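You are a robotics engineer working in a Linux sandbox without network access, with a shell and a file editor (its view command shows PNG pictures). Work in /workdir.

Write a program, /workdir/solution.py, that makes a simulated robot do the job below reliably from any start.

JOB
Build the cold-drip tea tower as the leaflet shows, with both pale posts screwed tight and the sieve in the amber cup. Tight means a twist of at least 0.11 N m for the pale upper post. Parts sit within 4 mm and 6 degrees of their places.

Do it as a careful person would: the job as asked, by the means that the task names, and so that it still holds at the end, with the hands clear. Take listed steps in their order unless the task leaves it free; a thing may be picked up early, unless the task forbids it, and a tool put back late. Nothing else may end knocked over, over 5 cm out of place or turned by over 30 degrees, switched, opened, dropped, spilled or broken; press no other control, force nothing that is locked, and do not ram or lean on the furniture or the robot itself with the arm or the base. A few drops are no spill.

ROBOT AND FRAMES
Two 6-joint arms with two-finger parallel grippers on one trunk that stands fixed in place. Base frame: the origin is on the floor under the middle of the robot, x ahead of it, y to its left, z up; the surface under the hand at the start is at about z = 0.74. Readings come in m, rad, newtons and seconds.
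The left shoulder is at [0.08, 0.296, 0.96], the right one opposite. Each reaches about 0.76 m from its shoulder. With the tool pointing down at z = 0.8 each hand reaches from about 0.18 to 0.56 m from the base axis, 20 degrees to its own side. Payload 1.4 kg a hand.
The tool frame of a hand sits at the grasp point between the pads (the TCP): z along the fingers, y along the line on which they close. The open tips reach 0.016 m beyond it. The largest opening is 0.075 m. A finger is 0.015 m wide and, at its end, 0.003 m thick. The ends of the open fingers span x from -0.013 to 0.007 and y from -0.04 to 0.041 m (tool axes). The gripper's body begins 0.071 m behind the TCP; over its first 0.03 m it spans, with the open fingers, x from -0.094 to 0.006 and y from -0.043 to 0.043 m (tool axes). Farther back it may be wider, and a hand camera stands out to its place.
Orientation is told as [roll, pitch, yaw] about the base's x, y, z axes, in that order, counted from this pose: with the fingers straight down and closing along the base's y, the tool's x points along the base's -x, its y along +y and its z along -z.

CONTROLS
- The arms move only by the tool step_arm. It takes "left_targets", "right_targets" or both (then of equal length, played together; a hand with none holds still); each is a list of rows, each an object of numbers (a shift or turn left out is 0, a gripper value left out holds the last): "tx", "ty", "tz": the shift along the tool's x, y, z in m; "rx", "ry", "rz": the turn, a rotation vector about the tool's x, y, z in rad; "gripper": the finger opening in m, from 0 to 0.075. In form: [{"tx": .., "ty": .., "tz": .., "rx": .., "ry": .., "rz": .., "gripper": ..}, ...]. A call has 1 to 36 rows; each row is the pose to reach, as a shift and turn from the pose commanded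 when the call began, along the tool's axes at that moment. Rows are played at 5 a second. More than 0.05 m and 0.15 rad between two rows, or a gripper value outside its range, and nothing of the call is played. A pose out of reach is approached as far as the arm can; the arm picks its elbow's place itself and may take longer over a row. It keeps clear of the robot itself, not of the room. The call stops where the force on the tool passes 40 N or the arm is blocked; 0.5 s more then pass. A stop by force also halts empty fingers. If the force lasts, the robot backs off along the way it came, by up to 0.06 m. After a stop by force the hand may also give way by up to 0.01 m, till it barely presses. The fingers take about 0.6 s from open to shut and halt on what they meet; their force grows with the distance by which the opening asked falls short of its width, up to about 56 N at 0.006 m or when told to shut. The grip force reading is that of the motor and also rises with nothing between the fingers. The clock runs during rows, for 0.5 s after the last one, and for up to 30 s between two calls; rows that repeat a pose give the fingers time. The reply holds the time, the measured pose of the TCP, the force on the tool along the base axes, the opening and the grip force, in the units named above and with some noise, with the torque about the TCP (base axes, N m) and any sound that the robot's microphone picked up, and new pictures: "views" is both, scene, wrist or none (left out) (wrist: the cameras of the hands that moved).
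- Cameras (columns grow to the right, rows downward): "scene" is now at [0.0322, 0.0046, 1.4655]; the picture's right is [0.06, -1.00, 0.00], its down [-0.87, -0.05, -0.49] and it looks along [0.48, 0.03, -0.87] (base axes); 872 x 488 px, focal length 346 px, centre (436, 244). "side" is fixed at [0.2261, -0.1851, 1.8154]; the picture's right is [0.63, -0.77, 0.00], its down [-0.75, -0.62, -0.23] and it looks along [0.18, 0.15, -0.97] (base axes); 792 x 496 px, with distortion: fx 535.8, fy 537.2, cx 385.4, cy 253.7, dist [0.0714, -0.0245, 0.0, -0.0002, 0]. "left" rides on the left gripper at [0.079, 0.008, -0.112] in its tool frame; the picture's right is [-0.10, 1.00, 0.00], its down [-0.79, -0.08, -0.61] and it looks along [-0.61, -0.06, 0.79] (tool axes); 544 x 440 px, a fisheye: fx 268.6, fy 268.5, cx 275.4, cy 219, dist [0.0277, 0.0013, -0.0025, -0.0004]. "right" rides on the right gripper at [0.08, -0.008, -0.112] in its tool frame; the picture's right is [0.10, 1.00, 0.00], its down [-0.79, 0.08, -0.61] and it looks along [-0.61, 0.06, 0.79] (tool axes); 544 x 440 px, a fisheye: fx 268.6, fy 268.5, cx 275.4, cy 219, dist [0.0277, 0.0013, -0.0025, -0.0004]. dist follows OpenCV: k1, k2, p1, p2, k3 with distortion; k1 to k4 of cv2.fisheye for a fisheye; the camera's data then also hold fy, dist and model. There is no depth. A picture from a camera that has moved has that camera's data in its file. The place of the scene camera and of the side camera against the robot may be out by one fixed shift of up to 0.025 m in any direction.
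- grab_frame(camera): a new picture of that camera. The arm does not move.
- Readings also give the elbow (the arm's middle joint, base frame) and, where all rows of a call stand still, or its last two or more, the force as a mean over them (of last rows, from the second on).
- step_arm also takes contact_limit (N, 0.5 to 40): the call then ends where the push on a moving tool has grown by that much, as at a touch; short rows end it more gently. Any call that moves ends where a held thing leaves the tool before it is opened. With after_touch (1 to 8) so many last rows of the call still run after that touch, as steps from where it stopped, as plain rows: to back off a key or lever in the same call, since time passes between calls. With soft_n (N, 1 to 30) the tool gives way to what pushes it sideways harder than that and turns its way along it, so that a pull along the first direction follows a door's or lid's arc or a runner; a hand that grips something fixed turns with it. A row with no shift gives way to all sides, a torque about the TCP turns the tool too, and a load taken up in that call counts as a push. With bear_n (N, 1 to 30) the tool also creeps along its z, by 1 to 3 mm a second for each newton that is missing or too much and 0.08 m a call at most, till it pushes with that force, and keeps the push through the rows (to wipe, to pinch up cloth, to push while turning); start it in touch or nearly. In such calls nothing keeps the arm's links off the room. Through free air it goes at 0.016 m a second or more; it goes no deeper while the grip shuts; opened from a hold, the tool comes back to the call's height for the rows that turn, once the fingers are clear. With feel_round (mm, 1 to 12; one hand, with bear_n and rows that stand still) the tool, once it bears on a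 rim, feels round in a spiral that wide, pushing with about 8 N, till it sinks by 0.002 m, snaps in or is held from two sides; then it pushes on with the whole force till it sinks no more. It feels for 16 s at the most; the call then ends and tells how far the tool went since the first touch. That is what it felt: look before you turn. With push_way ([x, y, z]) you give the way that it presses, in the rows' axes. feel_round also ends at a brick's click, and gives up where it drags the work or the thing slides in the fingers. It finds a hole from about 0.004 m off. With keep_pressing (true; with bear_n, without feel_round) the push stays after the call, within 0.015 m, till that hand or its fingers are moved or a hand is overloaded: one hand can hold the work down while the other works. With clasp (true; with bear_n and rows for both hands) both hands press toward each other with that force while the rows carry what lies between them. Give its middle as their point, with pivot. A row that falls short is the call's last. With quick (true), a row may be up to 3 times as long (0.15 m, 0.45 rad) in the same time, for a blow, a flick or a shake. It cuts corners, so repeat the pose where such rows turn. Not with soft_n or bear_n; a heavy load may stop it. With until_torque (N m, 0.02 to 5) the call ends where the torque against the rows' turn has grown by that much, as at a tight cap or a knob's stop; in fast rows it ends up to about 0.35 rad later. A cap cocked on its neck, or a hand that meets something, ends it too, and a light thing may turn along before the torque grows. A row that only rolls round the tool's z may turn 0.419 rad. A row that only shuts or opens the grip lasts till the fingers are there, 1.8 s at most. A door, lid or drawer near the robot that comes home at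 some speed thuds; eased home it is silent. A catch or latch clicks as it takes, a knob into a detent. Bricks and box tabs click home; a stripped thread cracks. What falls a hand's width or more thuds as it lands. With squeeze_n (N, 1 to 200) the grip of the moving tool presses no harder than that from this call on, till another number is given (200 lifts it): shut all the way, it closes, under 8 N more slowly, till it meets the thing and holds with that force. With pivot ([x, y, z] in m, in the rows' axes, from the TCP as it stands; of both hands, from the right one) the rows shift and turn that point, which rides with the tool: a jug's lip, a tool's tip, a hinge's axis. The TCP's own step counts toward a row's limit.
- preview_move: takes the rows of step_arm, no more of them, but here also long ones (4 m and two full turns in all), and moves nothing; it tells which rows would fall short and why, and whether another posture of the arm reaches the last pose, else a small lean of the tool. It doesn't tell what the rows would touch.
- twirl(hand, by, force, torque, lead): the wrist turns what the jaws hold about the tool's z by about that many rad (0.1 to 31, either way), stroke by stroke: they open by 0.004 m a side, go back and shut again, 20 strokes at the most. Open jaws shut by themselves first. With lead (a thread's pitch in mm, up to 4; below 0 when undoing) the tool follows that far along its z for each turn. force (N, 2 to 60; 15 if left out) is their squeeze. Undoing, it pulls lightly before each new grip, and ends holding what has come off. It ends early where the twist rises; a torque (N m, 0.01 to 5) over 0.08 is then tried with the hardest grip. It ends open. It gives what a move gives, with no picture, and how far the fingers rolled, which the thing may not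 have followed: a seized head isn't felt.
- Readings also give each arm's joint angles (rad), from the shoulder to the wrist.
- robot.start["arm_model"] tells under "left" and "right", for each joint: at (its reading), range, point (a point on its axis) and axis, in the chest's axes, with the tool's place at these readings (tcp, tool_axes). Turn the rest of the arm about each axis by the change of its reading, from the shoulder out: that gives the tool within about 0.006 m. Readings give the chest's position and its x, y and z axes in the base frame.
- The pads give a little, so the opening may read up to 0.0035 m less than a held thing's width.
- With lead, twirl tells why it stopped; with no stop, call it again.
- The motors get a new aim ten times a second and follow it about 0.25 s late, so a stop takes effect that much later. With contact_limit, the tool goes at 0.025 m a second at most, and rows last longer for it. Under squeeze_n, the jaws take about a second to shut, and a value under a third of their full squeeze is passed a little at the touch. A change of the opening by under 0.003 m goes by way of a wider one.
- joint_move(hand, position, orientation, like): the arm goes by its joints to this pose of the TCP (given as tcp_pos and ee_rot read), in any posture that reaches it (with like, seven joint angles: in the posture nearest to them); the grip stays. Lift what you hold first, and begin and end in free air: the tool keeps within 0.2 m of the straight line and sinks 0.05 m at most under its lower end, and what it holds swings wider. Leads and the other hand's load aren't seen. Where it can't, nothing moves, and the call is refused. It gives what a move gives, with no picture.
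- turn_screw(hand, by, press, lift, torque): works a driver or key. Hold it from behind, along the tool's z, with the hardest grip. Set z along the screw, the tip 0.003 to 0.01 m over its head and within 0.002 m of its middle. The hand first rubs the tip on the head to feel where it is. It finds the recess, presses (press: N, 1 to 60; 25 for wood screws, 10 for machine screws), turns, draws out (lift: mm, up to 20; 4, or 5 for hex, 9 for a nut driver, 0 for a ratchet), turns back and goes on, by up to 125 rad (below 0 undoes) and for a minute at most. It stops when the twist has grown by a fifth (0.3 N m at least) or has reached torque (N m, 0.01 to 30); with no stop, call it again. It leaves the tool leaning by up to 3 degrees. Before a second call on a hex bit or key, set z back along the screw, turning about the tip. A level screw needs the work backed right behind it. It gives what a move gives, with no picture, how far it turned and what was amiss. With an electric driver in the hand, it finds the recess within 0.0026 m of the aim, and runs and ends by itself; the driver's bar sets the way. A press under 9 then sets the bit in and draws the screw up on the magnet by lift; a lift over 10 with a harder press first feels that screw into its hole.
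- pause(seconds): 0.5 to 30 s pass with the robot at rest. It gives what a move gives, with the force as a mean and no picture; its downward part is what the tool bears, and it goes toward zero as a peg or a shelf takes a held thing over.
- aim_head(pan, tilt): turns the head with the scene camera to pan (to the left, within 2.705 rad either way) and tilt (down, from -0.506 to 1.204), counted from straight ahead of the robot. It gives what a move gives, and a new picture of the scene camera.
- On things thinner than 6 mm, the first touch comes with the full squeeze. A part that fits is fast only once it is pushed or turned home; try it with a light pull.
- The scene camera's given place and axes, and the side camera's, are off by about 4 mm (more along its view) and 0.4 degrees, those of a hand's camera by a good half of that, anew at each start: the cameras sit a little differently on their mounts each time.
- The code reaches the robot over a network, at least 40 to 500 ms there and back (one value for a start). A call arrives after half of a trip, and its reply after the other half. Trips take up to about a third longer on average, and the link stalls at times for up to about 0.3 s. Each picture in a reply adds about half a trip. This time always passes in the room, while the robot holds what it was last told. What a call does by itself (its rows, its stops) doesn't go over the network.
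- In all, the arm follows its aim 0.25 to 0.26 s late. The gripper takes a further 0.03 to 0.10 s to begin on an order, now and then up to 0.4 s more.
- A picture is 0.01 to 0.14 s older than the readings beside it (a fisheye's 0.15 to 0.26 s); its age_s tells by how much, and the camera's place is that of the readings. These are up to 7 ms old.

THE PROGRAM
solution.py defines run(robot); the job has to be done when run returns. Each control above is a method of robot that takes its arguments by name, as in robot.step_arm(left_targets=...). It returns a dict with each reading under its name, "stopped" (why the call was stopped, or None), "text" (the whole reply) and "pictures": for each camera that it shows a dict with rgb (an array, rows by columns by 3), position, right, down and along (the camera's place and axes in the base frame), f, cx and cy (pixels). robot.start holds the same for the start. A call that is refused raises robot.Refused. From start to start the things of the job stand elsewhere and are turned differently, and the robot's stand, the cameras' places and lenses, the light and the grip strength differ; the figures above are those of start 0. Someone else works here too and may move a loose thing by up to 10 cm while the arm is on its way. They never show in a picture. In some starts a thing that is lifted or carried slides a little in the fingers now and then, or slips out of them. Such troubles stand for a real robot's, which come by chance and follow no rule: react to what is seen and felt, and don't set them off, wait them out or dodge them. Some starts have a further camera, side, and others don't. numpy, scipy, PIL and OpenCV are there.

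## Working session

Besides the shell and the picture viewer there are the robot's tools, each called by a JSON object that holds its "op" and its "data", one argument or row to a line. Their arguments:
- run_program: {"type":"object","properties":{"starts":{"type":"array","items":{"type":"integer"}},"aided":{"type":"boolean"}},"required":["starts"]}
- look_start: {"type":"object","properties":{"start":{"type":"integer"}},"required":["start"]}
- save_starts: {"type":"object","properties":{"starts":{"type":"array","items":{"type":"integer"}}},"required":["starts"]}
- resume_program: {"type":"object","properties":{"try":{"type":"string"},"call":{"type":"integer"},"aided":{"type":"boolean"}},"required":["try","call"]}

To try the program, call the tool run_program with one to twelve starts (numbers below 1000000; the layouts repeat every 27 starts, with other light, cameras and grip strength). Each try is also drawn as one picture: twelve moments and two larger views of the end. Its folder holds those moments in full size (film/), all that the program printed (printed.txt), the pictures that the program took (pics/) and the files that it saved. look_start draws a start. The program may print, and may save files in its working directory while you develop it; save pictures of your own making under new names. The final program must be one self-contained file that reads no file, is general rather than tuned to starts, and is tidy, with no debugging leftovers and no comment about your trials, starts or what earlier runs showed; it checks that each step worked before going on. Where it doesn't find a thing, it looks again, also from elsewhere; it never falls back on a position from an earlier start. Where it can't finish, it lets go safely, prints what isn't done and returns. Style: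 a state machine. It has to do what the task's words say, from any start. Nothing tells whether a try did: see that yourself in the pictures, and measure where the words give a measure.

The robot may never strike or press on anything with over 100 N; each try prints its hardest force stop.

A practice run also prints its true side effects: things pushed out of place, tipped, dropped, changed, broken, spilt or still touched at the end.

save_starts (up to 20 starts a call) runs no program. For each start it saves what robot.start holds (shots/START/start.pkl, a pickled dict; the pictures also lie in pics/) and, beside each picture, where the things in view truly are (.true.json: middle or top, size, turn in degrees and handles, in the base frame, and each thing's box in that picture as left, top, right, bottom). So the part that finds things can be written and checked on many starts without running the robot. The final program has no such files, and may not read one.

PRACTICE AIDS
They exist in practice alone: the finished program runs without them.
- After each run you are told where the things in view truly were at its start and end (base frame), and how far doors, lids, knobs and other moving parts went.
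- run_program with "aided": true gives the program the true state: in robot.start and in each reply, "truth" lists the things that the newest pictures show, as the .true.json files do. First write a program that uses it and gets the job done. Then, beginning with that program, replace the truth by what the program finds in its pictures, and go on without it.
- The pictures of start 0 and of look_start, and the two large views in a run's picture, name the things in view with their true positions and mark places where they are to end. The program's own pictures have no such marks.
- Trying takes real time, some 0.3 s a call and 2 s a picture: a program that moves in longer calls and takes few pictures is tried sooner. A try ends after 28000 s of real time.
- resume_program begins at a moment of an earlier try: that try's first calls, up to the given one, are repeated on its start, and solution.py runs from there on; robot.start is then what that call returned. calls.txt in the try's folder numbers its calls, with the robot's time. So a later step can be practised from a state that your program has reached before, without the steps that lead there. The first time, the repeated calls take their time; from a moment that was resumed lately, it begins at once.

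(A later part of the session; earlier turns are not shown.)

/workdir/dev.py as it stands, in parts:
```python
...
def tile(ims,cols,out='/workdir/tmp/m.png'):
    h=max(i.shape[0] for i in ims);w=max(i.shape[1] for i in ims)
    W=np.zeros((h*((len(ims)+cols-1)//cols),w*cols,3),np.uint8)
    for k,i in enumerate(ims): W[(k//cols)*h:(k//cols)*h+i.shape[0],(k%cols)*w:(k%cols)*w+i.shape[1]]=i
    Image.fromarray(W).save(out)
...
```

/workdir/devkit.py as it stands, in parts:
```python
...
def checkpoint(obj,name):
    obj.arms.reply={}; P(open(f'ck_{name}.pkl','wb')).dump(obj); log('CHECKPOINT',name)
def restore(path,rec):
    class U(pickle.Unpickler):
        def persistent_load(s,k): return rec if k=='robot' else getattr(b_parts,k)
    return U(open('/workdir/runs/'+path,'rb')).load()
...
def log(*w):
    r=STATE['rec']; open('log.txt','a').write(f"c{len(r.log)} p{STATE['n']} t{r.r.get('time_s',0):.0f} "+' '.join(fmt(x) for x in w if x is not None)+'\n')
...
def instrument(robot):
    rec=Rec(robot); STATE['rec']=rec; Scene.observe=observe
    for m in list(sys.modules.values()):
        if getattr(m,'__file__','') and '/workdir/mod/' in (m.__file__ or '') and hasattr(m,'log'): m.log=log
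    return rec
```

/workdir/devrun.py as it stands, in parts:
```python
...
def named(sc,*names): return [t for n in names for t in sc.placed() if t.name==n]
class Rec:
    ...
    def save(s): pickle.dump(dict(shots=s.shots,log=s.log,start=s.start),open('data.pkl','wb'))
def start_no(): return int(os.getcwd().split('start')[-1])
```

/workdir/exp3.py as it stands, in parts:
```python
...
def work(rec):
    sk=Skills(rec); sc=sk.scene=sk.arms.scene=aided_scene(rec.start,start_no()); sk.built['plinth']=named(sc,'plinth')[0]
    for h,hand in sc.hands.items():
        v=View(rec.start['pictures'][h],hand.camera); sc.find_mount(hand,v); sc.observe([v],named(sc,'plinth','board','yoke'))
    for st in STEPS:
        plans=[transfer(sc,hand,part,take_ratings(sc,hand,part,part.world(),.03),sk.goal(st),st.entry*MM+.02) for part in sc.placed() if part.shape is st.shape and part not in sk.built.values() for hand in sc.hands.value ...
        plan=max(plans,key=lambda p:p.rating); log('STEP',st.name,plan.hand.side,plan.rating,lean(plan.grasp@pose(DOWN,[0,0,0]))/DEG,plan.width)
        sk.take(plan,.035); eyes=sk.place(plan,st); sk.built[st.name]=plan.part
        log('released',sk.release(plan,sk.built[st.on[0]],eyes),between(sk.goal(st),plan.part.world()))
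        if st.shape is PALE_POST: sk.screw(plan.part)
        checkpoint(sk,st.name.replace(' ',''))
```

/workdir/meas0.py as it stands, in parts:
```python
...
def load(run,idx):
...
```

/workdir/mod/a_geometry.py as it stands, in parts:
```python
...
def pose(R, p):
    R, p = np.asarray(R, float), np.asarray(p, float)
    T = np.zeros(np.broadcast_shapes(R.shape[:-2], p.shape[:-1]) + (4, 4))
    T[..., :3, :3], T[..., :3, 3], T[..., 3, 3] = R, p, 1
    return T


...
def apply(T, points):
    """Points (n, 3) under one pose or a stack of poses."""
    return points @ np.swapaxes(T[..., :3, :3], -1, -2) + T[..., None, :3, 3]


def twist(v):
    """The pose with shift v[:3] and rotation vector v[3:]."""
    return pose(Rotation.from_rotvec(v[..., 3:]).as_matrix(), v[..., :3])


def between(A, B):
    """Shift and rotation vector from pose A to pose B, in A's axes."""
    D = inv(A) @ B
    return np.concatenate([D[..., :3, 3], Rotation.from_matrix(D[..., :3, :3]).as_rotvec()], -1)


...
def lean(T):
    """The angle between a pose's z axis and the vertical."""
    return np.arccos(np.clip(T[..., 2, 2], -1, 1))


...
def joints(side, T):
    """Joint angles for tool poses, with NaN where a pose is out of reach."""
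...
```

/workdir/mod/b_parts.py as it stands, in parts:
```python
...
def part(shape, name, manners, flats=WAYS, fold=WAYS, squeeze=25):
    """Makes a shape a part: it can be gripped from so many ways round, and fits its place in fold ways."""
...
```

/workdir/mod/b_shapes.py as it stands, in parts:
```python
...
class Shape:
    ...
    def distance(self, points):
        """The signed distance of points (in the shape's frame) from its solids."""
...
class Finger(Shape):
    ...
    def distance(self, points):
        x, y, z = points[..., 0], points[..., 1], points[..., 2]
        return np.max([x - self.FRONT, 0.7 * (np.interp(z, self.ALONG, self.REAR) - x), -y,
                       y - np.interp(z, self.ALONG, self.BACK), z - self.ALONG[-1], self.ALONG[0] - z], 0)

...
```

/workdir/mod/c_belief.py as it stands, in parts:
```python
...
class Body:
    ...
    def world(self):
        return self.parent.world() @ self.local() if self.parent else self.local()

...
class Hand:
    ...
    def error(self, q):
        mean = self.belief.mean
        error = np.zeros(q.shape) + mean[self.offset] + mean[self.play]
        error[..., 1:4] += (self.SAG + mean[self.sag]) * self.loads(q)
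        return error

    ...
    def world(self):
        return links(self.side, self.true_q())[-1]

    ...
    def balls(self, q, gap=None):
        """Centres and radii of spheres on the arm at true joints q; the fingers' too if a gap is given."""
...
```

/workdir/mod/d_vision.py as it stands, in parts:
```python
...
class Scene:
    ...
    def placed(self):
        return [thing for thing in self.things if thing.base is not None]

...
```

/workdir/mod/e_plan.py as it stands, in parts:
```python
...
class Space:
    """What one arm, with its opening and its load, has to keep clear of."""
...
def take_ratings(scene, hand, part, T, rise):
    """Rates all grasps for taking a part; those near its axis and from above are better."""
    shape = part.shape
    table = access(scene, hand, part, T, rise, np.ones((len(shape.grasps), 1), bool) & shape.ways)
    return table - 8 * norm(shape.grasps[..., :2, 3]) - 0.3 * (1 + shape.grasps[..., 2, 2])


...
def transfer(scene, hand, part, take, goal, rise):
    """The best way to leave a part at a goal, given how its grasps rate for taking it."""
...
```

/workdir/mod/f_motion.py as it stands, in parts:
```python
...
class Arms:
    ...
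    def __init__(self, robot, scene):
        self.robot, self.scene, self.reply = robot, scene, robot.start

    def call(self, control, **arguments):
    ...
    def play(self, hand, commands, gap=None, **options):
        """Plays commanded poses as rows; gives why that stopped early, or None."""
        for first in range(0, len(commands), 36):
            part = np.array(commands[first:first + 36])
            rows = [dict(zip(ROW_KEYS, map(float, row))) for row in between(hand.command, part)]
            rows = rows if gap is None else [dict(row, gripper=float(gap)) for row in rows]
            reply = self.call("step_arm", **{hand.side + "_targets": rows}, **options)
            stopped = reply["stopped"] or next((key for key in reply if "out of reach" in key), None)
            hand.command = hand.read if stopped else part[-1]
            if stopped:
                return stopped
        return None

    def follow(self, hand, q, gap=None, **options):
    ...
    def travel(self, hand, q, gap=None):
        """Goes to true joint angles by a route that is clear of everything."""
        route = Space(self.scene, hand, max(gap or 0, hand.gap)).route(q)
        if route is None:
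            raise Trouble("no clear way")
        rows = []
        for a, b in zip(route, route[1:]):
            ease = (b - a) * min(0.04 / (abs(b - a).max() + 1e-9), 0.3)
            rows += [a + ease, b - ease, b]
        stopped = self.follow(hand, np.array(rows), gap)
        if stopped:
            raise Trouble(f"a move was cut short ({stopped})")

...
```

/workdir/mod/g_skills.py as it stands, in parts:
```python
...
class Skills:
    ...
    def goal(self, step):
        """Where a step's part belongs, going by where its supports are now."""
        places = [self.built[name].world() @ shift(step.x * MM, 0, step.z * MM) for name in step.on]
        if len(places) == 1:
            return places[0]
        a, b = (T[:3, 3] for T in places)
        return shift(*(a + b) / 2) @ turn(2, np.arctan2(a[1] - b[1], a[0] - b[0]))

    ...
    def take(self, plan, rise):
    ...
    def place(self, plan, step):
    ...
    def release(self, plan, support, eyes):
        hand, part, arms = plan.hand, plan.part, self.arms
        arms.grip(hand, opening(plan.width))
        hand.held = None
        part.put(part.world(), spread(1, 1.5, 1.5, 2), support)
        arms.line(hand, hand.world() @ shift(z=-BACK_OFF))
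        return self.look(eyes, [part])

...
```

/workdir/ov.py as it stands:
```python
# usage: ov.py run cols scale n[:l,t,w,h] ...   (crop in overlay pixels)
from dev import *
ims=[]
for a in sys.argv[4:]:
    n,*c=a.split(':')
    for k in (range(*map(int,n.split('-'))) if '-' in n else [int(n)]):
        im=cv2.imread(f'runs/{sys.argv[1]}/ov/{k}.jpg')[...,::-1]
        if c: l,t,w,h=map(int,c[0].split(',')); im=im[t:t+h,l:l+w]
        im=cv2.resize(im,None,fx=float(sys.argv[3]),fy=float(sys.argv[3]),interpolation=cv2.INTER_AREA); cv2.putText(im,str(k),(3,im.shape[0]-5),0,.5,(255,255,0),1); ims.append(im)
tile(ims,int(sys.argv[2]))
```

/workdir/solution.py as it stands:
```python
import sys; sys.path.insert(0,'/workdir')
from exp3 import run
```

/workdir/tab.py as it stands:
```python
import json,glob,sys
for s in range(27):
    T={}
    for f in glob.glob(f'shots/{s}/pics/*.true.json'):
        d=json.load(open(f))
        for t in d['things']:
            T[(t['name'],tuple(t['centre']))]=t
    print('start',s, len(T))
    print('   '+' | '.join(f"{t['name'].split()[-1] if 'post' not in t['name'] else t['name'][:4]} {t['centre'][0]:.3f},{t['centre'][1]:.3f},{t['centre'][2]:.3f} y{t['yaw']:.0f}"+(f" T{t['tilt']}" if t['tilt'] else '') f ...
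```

```bash
cd /workdir; cat exp5.py | head -20; python3 - <<'E'
import re
p='mod/f_motion.py'; s=open(p).read()
s=s.replace('''        self.robot, self.scene, self.reply = robot, scene, robot.start
''','''        self.robot, self.scene, self.reply, self.adrift = robot, scene, robot.start, set()
''')
s=s.replace('''            hand.command = hand.read if stopped else part[-1]
            if stopped:
                return stopped
        return None
''','''            hand.command = part[-1]
            if stopped:
                for each in self.scene.hands.values():
                    each.command = each.read
                    self.adrift.add(each.side)
                return stopped
        return None

    def anchor(self, hand):
        """After a stop the commanded pose is known only roughly; a joint move on the spot sets it anew."""
        if hand.side in self.adrift:
            here, side = hand.read, hand.side
            self.call("joint_move", hand=side, position=list(self.reply[side + "_tcp_pos"]),
                      orientation=list(self.reply[side + "_ee_rot"]), like=list(self.reply[side + "_joint angles"]))
            hand.command = here
            self.adrift.remove(side)
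''')
s=s.replace('''        route = Space(self.scene, hand, max(gap or 0, hand.gap)).route(q)
''','''        self.anchor(hand)
        route = Space(self.scene, hand, max(gap or 0, hand.gap)).route(q)
''')
open(p,'w').write(s)
E
cat > exp6.py <<'E'
from devkit import *
def run(robot):
    rec=instrument(robot)
    try: work(rec)
    finally: rec.save()
def work(rec):
    sk=restore('018_start%d/ck_secondpalepost.pkl'%start_no(),rec); sc=sk.scene
    sk.arms.reply=rec.start; sk.arms.adrift={'left','right'}
    for h in sc.hands.values():
        a=h.read; sk.arms.anchor(h); log('anchor',between(a,h.read)); print(sk.arms.reply['text'][:300])
    for st in STEPS[6:]:
        plans=[transfer(sc,hand,part,take_ratings(sc,hand,part,part.world(),.03),sk.goal(st),st.entry*MM+.02) for part in sc.placed() if part.shape is st.shape and part not in sk.built.values() for hand in sc.hands.values()]
        plan=max(plans,key=lambda p:p.rating); log('STEP',st.name,plan.hand.side,plan.rating,lean(plan.grasp@pose(DOWN,[0,0,0]))/DEG,plan.width)
        sk.take(plan,.035); eyes=sk.place(plan,st); sk.built[st.name]=plan.part
        log('released',sk.release(plan,sk.built[st.on[0]],eyes),between(sk.goal(st),plan.part.world()))
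        checkpoint(sk,st.name.replace(' ',''))
E
sed -i 's/exp3/exp6/' solution.py; cat solution.py; tail -3 runs/018_start9/calls.txt | cut -c1-150; sed -n 503,507p runs/018_start9/calls.txt | cut -c1-100
```

```text
from devkit import *
def run(robot):
    rec=instrument(robot)
    sk=restore('012_start3/ck_pale.pkl',rec); sc,arms,plan=sk.scene,sk.arms,sk.plan; hand,post=plan.hand,plan.part
    dark,plinth=sk.built['first dark post'],sk.built['plinth']
    sk.park(sc.other(hand)); PITCH=1.25*MM
    def axis(): return pose(np.eye(3),(plinth.world()@shift(62*MM))[:3,3])
    def turned(T,a): return axis()@turn(2,a)@shift(z=min(a,0)*PITCH/2/np.pi)@inv(axis())@T
    def ideal():
        P=post.world(); return pose(turn(2,heading(P))[:3,:3],[*axis()[:2,3],P[2,3]])@plan.grasp
    def room(T,sign):
        r=Space(sc,hand,.036,[post],alone=True).rate(np.array([[turned(T,sign*a*15*DEG)] for a in range(1,16)])); ok=np.r_[r>-1.5,False]; return int(ok.argmin())//3*45*DEG
    def report(tag):
        plinth.loosen(spread(1,0,0,1.5)); dark.loosen(spread(.2,.2,.5,.5)); q=sk.look([hand],[plinth,dark,post])
        log(tag,q,'post',between(dark.world()@shift(z=.1083),post.world())[:3]/MM,heading(post.world())/DEG,'plinth',plinth.world()[:2,3]/MM,heading(plinth.world())/DEG,'lean',lean(dark.world())/DEG,'gap',hand.gap*1e3,'F',hand.force,'T',np.array(arms.reply[hand.side+'_ft_torque']),arms.reply.get('sound'))
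        return (inv(dark.world())@post.world())[2,3]-.1083
    arms.line(hand,ideal()); report('start'); total=0
    for k in range(14):
        T=ideal(); a=room(T,-1); h=(inv(dark.world())@post.world())[2,3]-.1083
        steps=[a] if h>1.2*MM else [22.5*DEG]*int(round(a/22.5/DEG)); done=0
import sys; sys.path.insert(0,'/workdir')
from exp6 import run
586 997.0 s grab_frame
587 997.3 s grab_frame
588 999.2 s step_arm
503 894.3 s step_arm
504 895.5 s pause
505 895.7 s grab_frame
506 902.0 s step_arm
507 908.1 s step_arm
```

{"op": "resume_program", "data": {
  "try": "018_start9",
  "call": 505,
  "aided": true
}}

```text
start 9: the program crashed; ended at 1067 s after 118 calls; force stops 0; side effects: none; picture: runs/019_start9/film.png
truly, at the start (base frame, m): tower plinth middle [0.454, -0.004, 0.755], turned 47.0 degrees; dark lower post middle [0.49, 0.388, 0.811], turned -84.0 degrees; dark lower post middle [0.496, 0.328, 0.811], turned -84.0 degrees; wooden yoke middle [0.377, 0.246, 0.754], turned -84.0 degrees; wooden yoke middle [0.637, 0.291, 0.746], turned -117.0 degrees; glass beaker middle [0.538, -0.433, 0.769], turned 76.0 degrees; amber brewing cup middle [0.329, -0.209, 0.77], turned -23.0 degrees; steel sieve middle [0.608, -0.054, 0.765], turned -124.0 degrees; blue water flask middle [0.605, -0.247, 0.776], turned -173.0 degrees; wooden flask lid middle [0.451, -0.297, 0.762], turned -136.0 degrees; pale upper post middle [0.504, 0.259, 0.795], turned 96.0 degrees; pale upper post middle [0.51, 0.199, 0.795], turned 96.0 degrees; glassware board middle [0.466, -0.258, 0.75], turned -90.0 degrees; post board middle [0.435, 0.287, 0.753], turned -84.0 degrees
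truly, at the end (base frame, m): tower plinth middle [0.455, -0.004, 0.755], turned 47.0 degrees; dark lower post middle [0.497, 0.042, 0.81], turned -134.0 degrees; dark lower post middle [0.412, -0.049, 0.81], turned -135.0 degrees; wooden yoke middle [0.455, -0.004, 0.852], turned -133.0 degrees; wooden yoke middle [0.454, -0.004, 0.942], turned -133.0 degrees; glass beaker middle [0.453, -0.003, 0.795], turned 122.0 degrees; amber brewing cup middle [0.454, -0.004, 0.866], turned 17.0 degrees; steel sieve middle [0.455, -0.003, 0.887], turned -162.0 degrees; blue water flask middle [0.635, -0.223, 0.769], turned 128.0 degrees; wooden flask lid middle [0.451, -0.297, 0.762], turned -136.0 degrees; pale upper post middle [0.497, 0.042, 0.905], turned 94.0 degrees; pale upper post middle [0.412, -0.049, 0.905], turned 38.0 degrees; glassware board middle [0.466, -0.258, 0.75], turned -90.0 degrees; tower leaflet middle [0.805, -0.179, 0.873], turned -99.0 degrees; post board middle [0.435, 0.287, 0.753], turned -84.0 degrees
time_s: 890.6
left_tcp_pos: [0.3638, -0.0422, 0.9483]
left_ee_rot: [0.031, -1.057, -0.168]
left_wrist_force: [1.4, -0.2, -0.7]
left_ft_torque: [0.02, 0.0, 0.03]
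left_finger_gap: 0.0387
left_grip_force: 0.1
left_joint angles: [1.065, 0.257, 0.0, 1.948, 0.124, 2.346, 0.567]
left_elbow: [0.1028, 0.2224
time_s: 891.5
left_tcp_pos: [0.3638, -0.0422, 0.9483]
left_ee_rot: [0.03, -1.057, -0.167]
left_wrist_force: [0.4, 0.3, -0.7]
left_ft_torque: [-0.02, -0.03, 0.01]
left_finger_gap: 0.0387
left_grip_force: 0.1
left_joint angles: [1.065, 0.257, 0.0, 1.948, 0.124, 2.346, 0.567]
left_elbow: [0.1028, 0.222
Traceback (most recent call last):
  File "/workdir/exp6.py", line 4, in run
    try: work(rec)
         ~~~~^^^^^
  File "/workdir/exp6.py", line 14, in work
    sk.take(plan,.035); eyes=sk.place(plan,st); sk.built[st.name]=plan.part
    ~~~~~~~^^^^^^^^^^^
  File "/workdir/mod/g_skills.py", line 74, in take
    raise Trouble(f"the {part.name} is not where it was")
f_motion.Trouble: the blue flask is not where it was
```

```bash
cd /workdir; cut -c1-150 runs/019_start9/log.txt; ls runs/019_start9/
```

```text
c1 p0 t891 anchor [-1.2 1.1 -0.1 mm 0.3 0.1 0.1 deg]
c2 p0 t892 anchor [0.0 0.0 0.0 mm 0.0 0.0 0.0 deg]
c2 p0 t892 STEP amber cup right -0.763 45 0.053
c11 p2 t911 approach 0.595 [-0.3 0.5 -0.1 mm -0.1 -0.1 0.2 deg]
c15 p3 t916 held 0.0525 0.554 [-1.5 -0.1 1.1 mm -0.1 0.0 -0.0 deg]
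c29 p7 t939 above (0.741 0.433) 3 [0.2 1.6 23.5 mm 0.6 0.2 -0.0 deg]
c30 p7 t940 down 18.5 [-0.6 1.0 19.0 mm 0.2 0.2 0.3 deg] 0.9
c31 p7 t942 down 12.5 [-0.1 1.1 12.2 mm 0.3 -0.1 0.1 deg] 0.1
c32 p7 t943 down 6.5 [0.4 0.2 8.1 mm 0.3 -0.0 -0.0 deg] 1.2
c33 p7 t945 down 0.5 [0.7 -1.2 4.8 mm -0.4 -0.5 -0.1 deg] 2.6
c36 p9 t946 seated (0.652 0.673) [0.5 -0.3 0.2 mm -0.0 -0.5 0.1 deg]
c41 p11 t952 released (0.718) [-0.3 0.3 -0.3 mm -0.2 0.0 150.0 deg]
c41 p11 t952 CHECKPOINT ambercup
c41 p11 t952 STEP sieve right -0.693 45 0.014
c49 p13 t970 approach 0.839 [-2.1 -0.3 -1.3 mm 0.0 -0.0 0.0 deg]
c53 p14 t975 held 0.0138 0.747 [-1.8 -0.2 -0.7 mm -0.3 0.1 0.3 deg]
c66 p18 t995 above (0.684 0.772) 3 [0.7 0.1 38.1 mm 0.1 -0.2 0.0 deg]
c67 p18 t996 down 32.2 [0.9 1.0 32.0 mm 0.1 -0.3 -0.1 deg] 0.3
c68 p18 t998 down 25.8 [0.7 0.3 27.7 mm 0.1 -0.2 -0.1 deg] 2.2
c69 p18 t999 down 19.5 [1.1 0.2 20.6 mm 0.1 -0.3 0.1 deg] 1.8
c70 p18 t1000 down 13.2 [0.6 0.0 14.8 mm 0.1 -0.2 -0.1 deg] 1
c71 p18 t1002 down 6.83 [0.6 0.6 8.4 mm 0.1 -0.2 -0.1 deg] 2
c72 p18 t1003 down 0.5 [0.3 0.2 2.5 mm 0.0 -0.1 -0.0 deg] 2.2
c75 p20 t1005 seated (0.689 0.686) [-0.3 -0.1 2.5 mm -0.0 -0.2 0.1 deg]
c80 p22 t1010 released (0.688) [0.5 -0.0 2.4 mm -0.0 0.1 179.9 deg]
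c80 p22 t1010 CHECKPOINT sieve
c80 p22 t1010 STEP upper yoke left -0.733 38 0.0595
c88 p24 t1022 approach 0.828 [-2.9 -0.6 -0.4 mm -0.1 -0.1 -0.3 deg]
c92 p25 t1027 held 0.0577 0.795 [-2.3 -0.4 -1.7 mm -4.1 0.0 -4.2 deg]
c104 p29 t1050 above (0.732 0.776 0.742) 1 [0.5 -0.4 17.7 mm -0.2 -0.0 -0.3 deg]
c105 p29 t1051 down 12.5 [-0.4 -0.7 12.3 mm -0.2 -0.1 -0.3 deg] 0.6
c106 p29 t1053 down 6.5 [-0.3 -0.8 5.5 mm -0.3 -0.0 -0.2 deg] 0.8
c107 p29 t1054 down 0.5 [0.1 0.0 0.4 mm -0.0 -0.1 -0.2 deg] 1.4
c110 p31 t1055 seated (0.756 0.751 0.759) [0.4 -0.5 0.5 mm -0.1 -0.0 -0.2 deg]
c115 p33 t1061 released (0.838) [-0.5 0.3 0.6 mm -0.1 0.4 179.9 deg]
c115 p33 t1061 CHECKPOINT upperyoke
c115 p33 t1061 STEP blue flask right -0.561 45 0.0575
calls.txt
ck_ambercup.pkl
ck_sieve.pkl
ck_upperyoke.pkl
data.pkl
film
film.png
log.txt
ov
pics
printed.txt
solution.py
```

View /workdir/runs/019_start9/film.png

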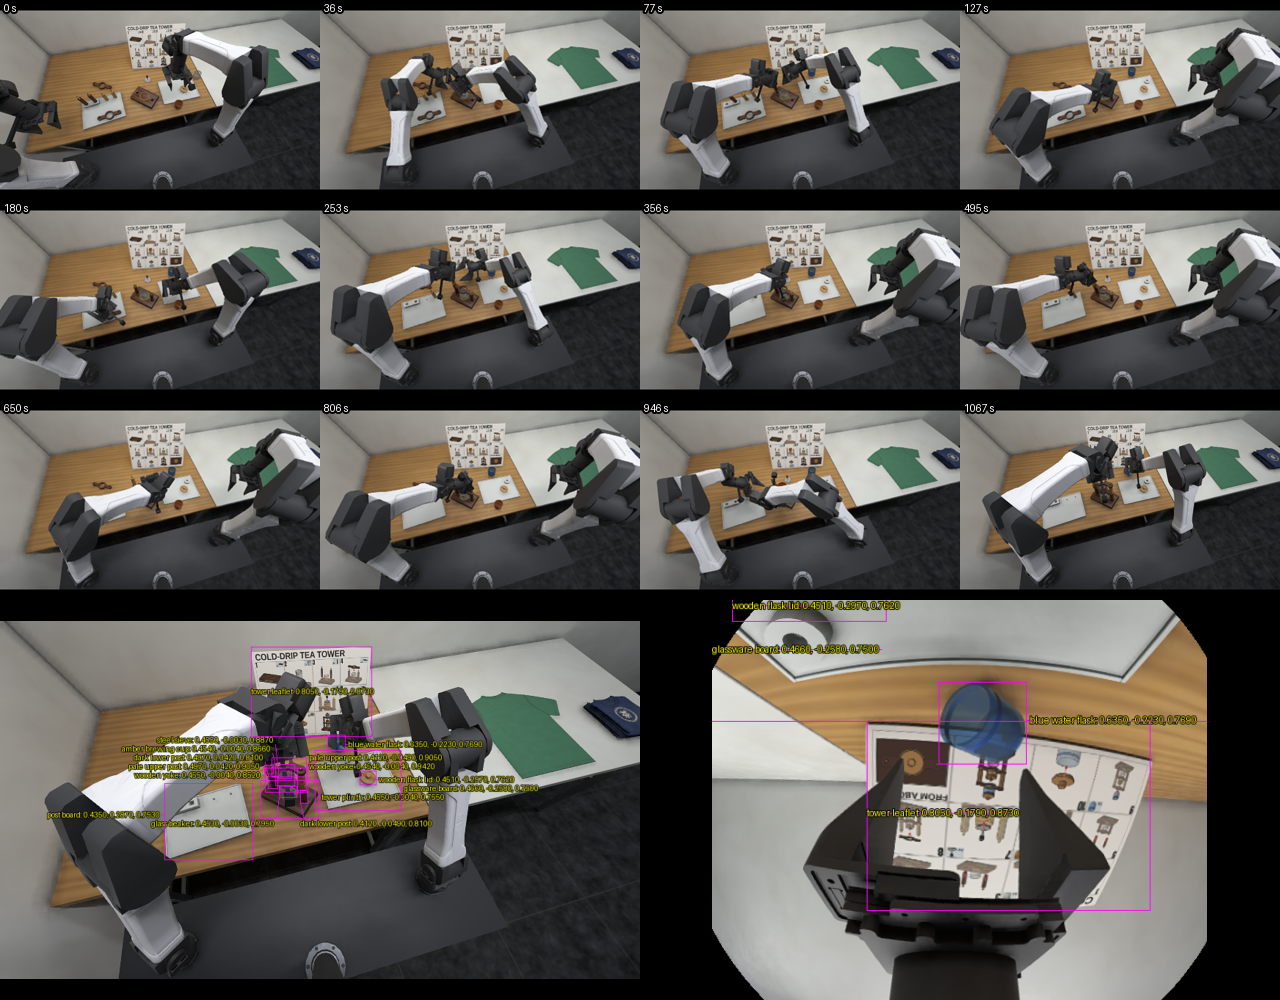

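```bash
cd /workdir; ls runs/019_start9/film runs/019_start9/ov | tr '\n' ' '; python3 ov.py 019_start9 4 0.3 1 2 3 12 13 14 15 16 17 22 32 34
```

```text
runs/019_start9/film: 00_0s.png 01_36s.png 02_77s.png 03_127s.png 04_180s.png 05_253s.png 06_356s.png 07_495s.png 08_650s.png 09_806s.png 10_946s.png 11_1067s.png  runs/019_start9/ov: 1.jpg 10.jpg 11.jpg 12.jpg 13.jpg 14.jpg 15.jpg 16.jpg 17.jpg 18.jpg 19.jpg 2.jpg 20.jpg 21.jpg 22.jpg 23.jpg 24.jpg 25.jpg 26.jpg 27.jpg 28.jpg 29.jpg 3.jpg 30.jpg 31.jpg 32.jpg 33.jpg 34.jpg 4.jpg 5.jpg 6.jpg 7.jpg 8.jpg 9.jpg 
```

View /workdir/tmp/m.png

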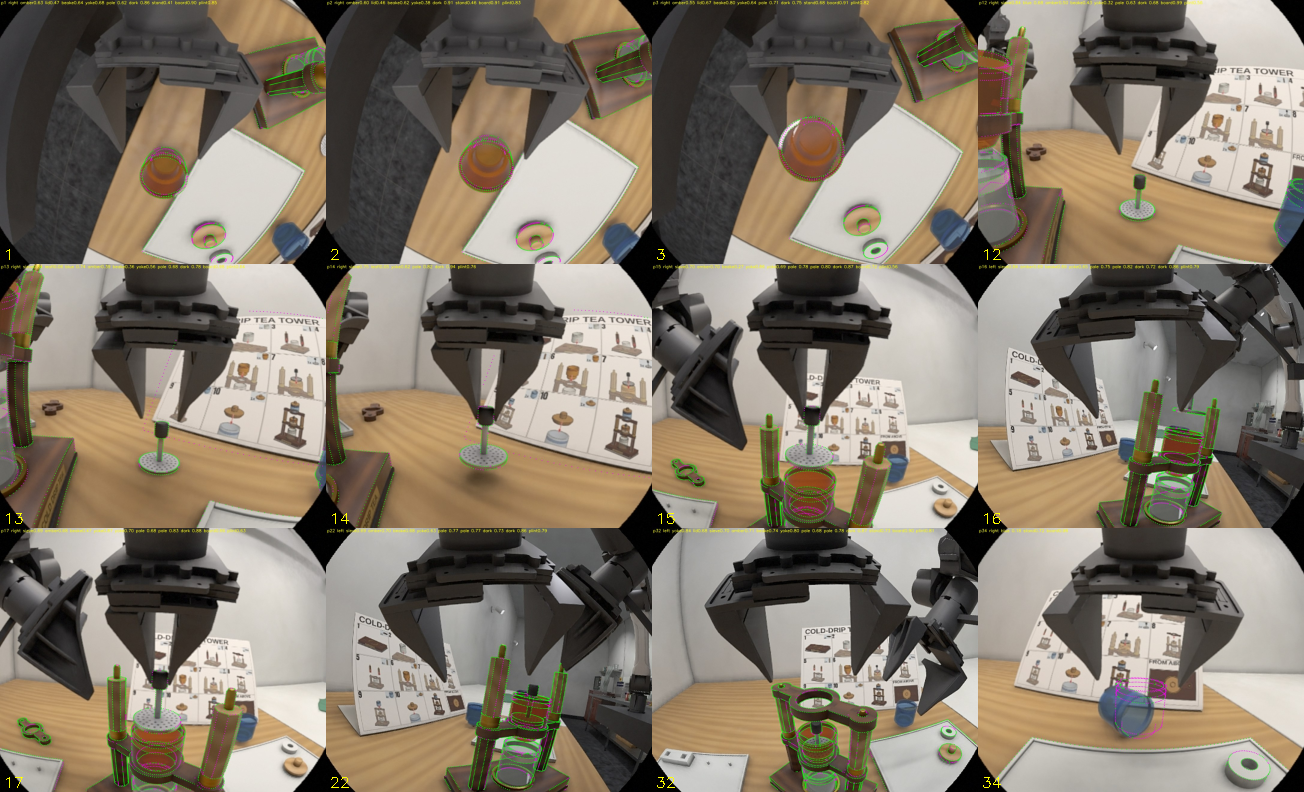

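```bash
cd /workdir; cat > an10.py <<'E'
from devkit import *
D=pickle.load(open('runs/019_start9/data.pkl','rb')); sk=restore('019_start9/ck_upperyoke.pkl',None); sc=sk.scene
fl=named(sc,'blue flask')[0]; print(fl.world()[:3,3]*1e3, lean(fl.world())/DEG)
for n,(name,kw,r) in enumerate(D['log']):
    if n<115 or name!='step_arm': continue
    side='left' if 'left_targets' in kw else 'right'; h=sc.hands[side]
    P=h.command@twist(np.array([[row[k] for k in ROW_KEYS] for row in kw[side+'_targets']])); h.command=P[-1]
    q=joints(side,P); c,rad=h.balls(q+h.error(q),.075); d=FLASK.distance(apply(inv(fl.world()),c.reshape(-1,3))).reshape(c.shape[:2])-rad
    print(n,side,(d.min(1)*1e3).round(0),r.get('sound'),r[side+'_wrist_force'])
print([ (n,r.get('sound')) for n,(name,kw,r) in enumerate(D['log']) if r.get('sound')], D['log'][-2][2].keys())
E
python3 an10.py; grep -i -E 'thud|sound|click' runs/019_start9/printed.txt | head
```

```text
[ 605.89 -246.87  739.57] 0.07322851788524577
115 right [144. 129. 116. 100.  79.  58.  40.  27.  21.  23.  23.  23.] None [-0.5, -1.1, 2.1]
[] dict_keys(['stopped', 'time_s', 'left_tcp_pos', 'left_ee_rot', 'left_wrist_force', 'left_mean force', 'left_ft_torque', 'left_finger_gap', 'left_grip_force', 'left_joint angles', 'left_elbow', 'right_tcp_pos', 'right_ee_rot', 'right_wrist_force', 'right_mean force', 'right_ft_torque', 'right_finger_gap', 'right_grip_force', 'right_joint angles', 'right_elbow', 'chest position', 'chest axes', 'head pan, tilt'])
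```

```bash
cd /workdir; ls -l --time-style=full-iso runs/019_start9/{solution.py,ov/1.jpg,ck_ambercup.pkl,ck_sieve.pkl,ck_upperyoke.pkl,data.pkl} runs/018_start9/{solution.py,ov/1.jpg,ck_*,data.pkl} | awk '{print substr($7,1,8),$9}' | sort; grep CHECK runs/018_start9/log.txt; grep CHECK runs/018_start3/log.txt; nproc; uptime; ps aux --sort=-%cpu | head -5 | cut -c1-200
```

```text
05:42:09 runs/018_start9/solution.py
05:42:10 runs/018_start9/ov/1.jpg
05:43:24 runs/018_start9/ck_beaker.pkl
05:45:06 runs/018_start9/ck_firstdarkpost.pkl
05:47:32 runs/018_start9/ck_seconddarkpost.pkl
05:49:03 runs/018_start9/ck_loweryoke.pkl
05:59:13 runs/018_start9/ck_firstpalepost.pkl
06:08:52 runs/018_start9/ck_secondpalepost.pkl
06:12:39 runs/018_start9/data.pkl
06:20:25 runs/019_start9/solution.py
06:43:26 runs/019_start9/ov/1.jpg
06:45:09 runs/019_start9/ck_ambercup.pkl
06:46:46 runs/019_start9/ck_sieve.pkl
06:48:19 runs/019_start9/ck_upperyoke.pkl
06:48:26 runs/019_start9/data.pkl
c34 p15 t45 CHECKPOINT beaker
c72 p26 t102 CHECKPOINT firstdarkpost
c127 p43 t173 CHECKPOINT seconddarkpost
c161 p54 t218 CHECKPOINT loweryoke
c342 p90 t566 CHECKPOINT firstpalepost
c505 p120 t896 CHECKPOINT secondpalepost
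c32 p15 t43 CHECKPOINT beaker
c69 p26 t96 CHECKPOINT firstdarkpost
c120 p43 t164 CHECKPOINT seconddarkpost
c154 p54 t210 CHECKPOINT loweryoke
c315 p84 t536 CHECKPOINT firstpalepost
c436 p108 t816 CHECKPOINT secondpalepost
2
 06:50:08 up  3:52,  0 users,  load average: 0.00, 0.01, 0.00
USER       PID %CPU %MEM    VSZ   RSS TTY      STAT START   TIME COMMAND
root         1  0.2  0.3  65588 13184 ?        S<Ll 02:57   0:39 /process_api --firecracker-init --addr 0.0.0.0:2024 --max-ws-buffer-size 32768 --block-local-connections --log-vsock-port 5002 --contro
root      2301  0.2  0.0      0     0 ?        I    04:15   0:24 [kdamond.0]
root      3032  0.0  0.0      0     0 ?        I    05:05   0:00 [kworker/1:0-events]
```

```bash
cd /workdir; grep -h -E ' screw ' runs/018_start{3,9}/log.txt; grep -h stroke runs/018_start9/log.txt | head -24 | cut -c1-90; sed -n 200,216p runs/018_start9/calls.txt; python3 tab.py 2>/dev/null | head -40 | cut -c1-220
```

```text
c188 p65 t253 screw left 90 45
c351 p95 t581 screw right 135 30
c215 p71 t282 screw left 90 60
c378 p101 t611 screw left 90 60
c225 p73 t305 stroke (0.871 0.846) 113 -89.8 0.06 0.05 0.0205
c232 p74 t321 stroke (0.854 0.845) 113 -89.6 -0.02 0.02 0.0208
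c239 p75 t337 stroke (0.876 0.845) 113 -89.7 0.03 0.08 0.0208
c246 p76 t354 stroke (0.857 0.844) 113 -89.2 -0.01 0.06 0.0208
c253 p77 t370 stroke (0.892 0.855) 112 -89.3 -0.02 0.09 0.021
c260 p78 t386 stroke (0.872 0.855) 112 -89.4 -0.03 0.07 0.0206
c267 p79 t402 stroke (0.91 0.85) 112 -89.4 -0.02 0.07 0.0202
c274 p80 t418 stroke (0.938 0.865) 111 -89.2 -0.01 0.08 0.0206
c281 p81 t434 stroke (0.952 0.852) 111 -89.3 -0.01 0.08 0.0211
c288 p82 t450 stroke (0.951 0.871) 111 -89.2 -0.02 0.04 0.0206
c295 p83 t466 stroke (0.948 0.882) 110 -89.7 -0.02 0.03 0.0208
c302 p84 t482 stroke (0.962 0.869) 110 -89.3 -0.02 0.03 0.0207
c309 p85 t498 stroke (0.961 0.854) 110 -89.3 -0.07 0.06 0.0207
c316 p86 t514 stroke (0.958 0.869) 109 -89.6 -0.05 0.05 0.0211
c323 p87 t530 stroke (0.886 0.86) 109 -89.3 -0.07 0.07 0.021
c330 p88 t546 stroke (0.889 0.863) 109 -89.3 -0.03 0.06 0.0211
c337 p89 t560 stroke (0.877 0.866) 109 -28.5 -0.04 0.01 0.0208 stopped in row 8 (left hand
c388 p103 t633 stroke (0.9 0.857) 113 -88.7 0.02 0.1 0.0206
c395 p104 t649 stroke (0.919 0.849) 113 -88.9 -0.05 0.04 0.0207
c402 p105 t665 stroke (0.925 0.861) 113 -88.6 0 0.02 0.0206
c409 p106 t681 stroke (0.917 0.872) 112 -88.8 -0.06 0.02 0.0206
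c416 p107 t698 stroke (0.906 0.863) 112 -88.8 -0.07 0.07 0.0208
c423 p108 t714 stroke (0.888 0.874) 112 -88.6 -0.02 0.05 0.0209
c430 p109 t730 stroke (0.926 0.878) 111 -88.8 -0.03 0.05 0.0209
200 266.2 s grab_frame
201 268.1 s step_arm
202 269.2 s step_arm
203 270.3 s step_arm
204 271.4 s step_arm
205 272.5 s step_arm
206 273.8 s step_arm
207 275.1 s step_arm
208 276.3 s pause
209 276.4 s grab_frame
210 276.7 s grab_frame
211 278.6 s step_arm
212 280.8 s step_arm
213 282.0 s pause
214 282.1 s grab_frame
215 282.4 s grab_frame
216 288.4 s step_arm
start 0 14
   cup 0.321,-0.096,0.770 y-152 | flask 0.433,-0.284,0.776 y86 T90 | dark 0.531,0.367,0.811 y-90 | dark 0.531,0.427,0.811 y-90 | beaker 0.595,-0.122,0.769 y115 | board 0.466,-0.208,0.750 y-90 | pale 0.531,0.237,0.795 y90
start 1 14
   cup 0.640,-0.079,0.770 y-12 | flask 0.522,-0.327,0.776 y-167 | dark 0.501,0.434,0.811 y-103 | dark 0.515,0.492,0.811 y-103 | beaker 0.330,0.045,0.769 y70 | board 0.466,-0.158,0.750 y-90 | pale 0.472,0.307,0.795 y77 | 
start 2 14
   cup 0.627,-0.198,0.770 y14 | flask 0.311,-0.230,0.776 y30 | dark 0.531,0.367,0.811 y-90 | dark 0.531,0.427,0.811 y-90 | beaker 0.490,-0.038,0.769 y168 | board 0.451,-0.227,0.750 y-97 | pale 0.531,0.237,0.795 y90 | pal
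start 3 14
   cup 0.518,-0.415,0.770 y-105 | flask 0.537,-0.329,0.776 y-80 | dark 0.474,0.310,0.811 y-95 | dark 0.479,0.369,0.811 y-95 | beaker 0.277,-0.353,0.769 y-7 | board 0.416,-0.258,0.750 y-90 | pale 0.461,0.180,0.795 y85 | p
start 4 14
   cup 0.359,-0.422,0.770 y155 | flask 0.485,-0.085,0.776 y86 | dark 0.455,0.291,0.811 y-105 | dark 0.470,0.349,0.811 y-105 | beaker 0.416,-0.329,0.777 y-39 | board 0.416,-0.258,0.750 y-90 | pale 0.423,0.165,0.795 y75 | 
start 5 14
   cup 0.361,-0.375,0.770 y177 | flask 0.277,-0.111,0.776 y175 | dark 0.461,0.449,0.811 y-85 | dark 0.466,0.389,0.811 y-85 | beaker 0.591,-0.097,0.769 y30 | board 0.416,-0.208,0.750 y-90 | pale 0.472,0.320,0.795 y95 | pa
start 6 14
   cup 0.305,-0.035,0.770 y75 | flask 0.561,-0.234,0.776 y-26 | dark 0.452,0.330,0.811 y-90 | dark 0.453,0.390,0.811 y-90 | beaker 0.332,0.076,0.769 y-149 | board 0.416,-0.258,0.750 y-90 | pale 0.452,0.200,0.795 y90 | pa
start 7 15
   cup 0.246,-0.034,0.770 y-159 | flask 0.454,-0.313,0.768 y-4 T90 | dark 0.415,0.468,0.811 y-100 | dark 0.425,0.527,0.811 y-100 | beaker 0.497,0.130,0.769 y69 | board 0.372,-0.103,0.750 y-92 | pale 0.392,0.340,0.795 y80
start 8 14
   cup 0.440,-0.303,0.778 y-82 | flask 0.440,-0.389,0.787 y-26 | dark 0.511,0.362,0.811 y-89 | dark 0.513,0.302,0.811 y-89 | beaker 0.329,-0.134,0.769 y-13 | board 0.466,-0.258,0.750 y-90 | pale 0.514,0.232,0.795 y91 | p
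start 9 14
   cup 0.329,-0.209,0.770 y-23 | flask 0.605,-0.247,0.776 y-173 | dark 0.490,0.388,0.811 y-84 | dark 0.496,0.328,0.811 y-84 | beaker 0.538,-0.433,0.769 y76 | board 0.466,-0.258,0.750 y-90 | pale 0.504,0.259,0.795 y96 | p
start 10 14
   cup 0.390,-0.394,0.778 y-93 | flask 0.575,-0.144,0.771 y-26 T50 | dark 0.524,0.274,0.811 y-94 | dark 0.529,0.334,0.811 y-94 | beaker 0.626,-0.318,0.769 y-119 | board 0.466,-0.308,0.750 y-90 | pale 0.514,0.144,0.795 y8
start 11 14
   cup 0.325,-0.138,0.770 y107 | flask 0.469,-0.215,0.784 y-53 | dark 0.500,0.272,0.811 y-97 | dark 0.507,0.331,0.811 y-97 | beaker 0.311,-0.262,0.769 y158 | board 0.466,-0.308,0.750 y-90 | pale 0.483,0.143,0.795 y83 | p
start 12 14
   cup 0.587,-0.146,0.770 y176 | flask 0.434,-0.277,0.784 y-4 | dark 0.481,0.417,0.811 y-90 | dark 0.481,0.477,0.811 y-90 | beaker 0.484,-0.092,0.777 y-172 | board 0.416,-0.158,0.750 y-90 | pale 0.481,0.287,0.795 y90 | p
start 13 14
   cup 0.341,0.084,0.770 y-150 | flask 0.277,-0.027,0.776 y-66 | dark 0.481,0.467,0.811 y-90 | dark 0.481,0.527,0.811 y-90 | beaker 0.470,-0.088,0.777 y84 | board 0.408,-0.113,0.750 y-86 | pale 0.481,0.337,0.795 y90 | pa
start 14 14
   cup 0.568,0.022,0.770 y44 | flask 0.402,-0.420,0.769 y1 T90 | dark 0.455,0.390,0.811 y-100 | dark 0.466,0.449,0.811 y-100 | beaker 0.287,-0.020,0.769 y41 | board 0.416,-0.208,0.750 y-90 | pale 0.433,0.262,0.795 y80 | 
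start 15 15
   cup 0.514,-0.232,0.770 y-125 | flask 0.205,-0.115,0.768 y86 T90 | dark 0.431,0.267,0.811 y-90 | dark 0.431,0.327,0.811 y-90 | beaker 0.262,-0.369,0.777 y-77 | board 0.308,-0.313,0.750 y-81 | pale 0.431,0.137,0.795 y90
start 16 15
   cup 0.511,-0.289,0.770 y-97 | flask 0.453,-0.187,0.784 y-156 | dark 0.431,0.317,0.811 y-90 | dark 0.431,0.377,0.811 y-90 | beaker 0.330,-0.421,0.769 y65 | board 0.366,-0.258,0.750 y-90 | pale 0.431,0.187,0.795 y90 | p
start 17 14
   cup 0.275,-0.136,0.770 y-54 | flask 0.463,-0.176,0.784 y137 | dark 0.447,0.313,0.811 y-93 | dark 0.450,0.373,0.811 y-93 | beaker 0.583,-0.057,0.769 y52 | board 0.416,-0.258,0.750 y-90 | pale 0.440,0.183,0.795 y87 | pa
start 18 14
   cup 0.675,0.098,0.770 y113 | flask 0.463,-0.337,0.784 y108 | dark 0.531,0.267,0.811 y-90 | dark 0.531,0.327,0.811 y-90 | beaker 0.595,-0.454,0.769 y-174 | board 0.414,-0.315,0.750 y-77 | pale 0.531,0.137,0.795 y90 | p
start 19 14
   cup 0.438,-0.104,0.778 y-107 | flask 0.338,-0.170,0.776 y120 | dark 0.581,0.467,0.811 y-90 | dark 0.581,0.527,0.811 y-90 | beaker 0.399,0.072,0.769 y-167 | board 0.482,-0.120,0.750 y-95 | pale 0.581,0.337,0.795 y90 | 
```

```bash
cd /workdir; python3 - <<'E'
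from dev import *
ims=[]
for k in (2,10):
    s=pickle.load(open(f'shots/{k}/start.pkl','rb'))['pictures']
    ims+= [np.ascontiguousarray(s['left']['rgb'][::-1,::-1]),np.ascontiguousarray(s['right']['rgb'][::-1,::-1]),cv2.resize(s['scene']['rgb'][0:330,230:638],(544,440))]
tile(ims,3)
E
```

```text
(no output)
```

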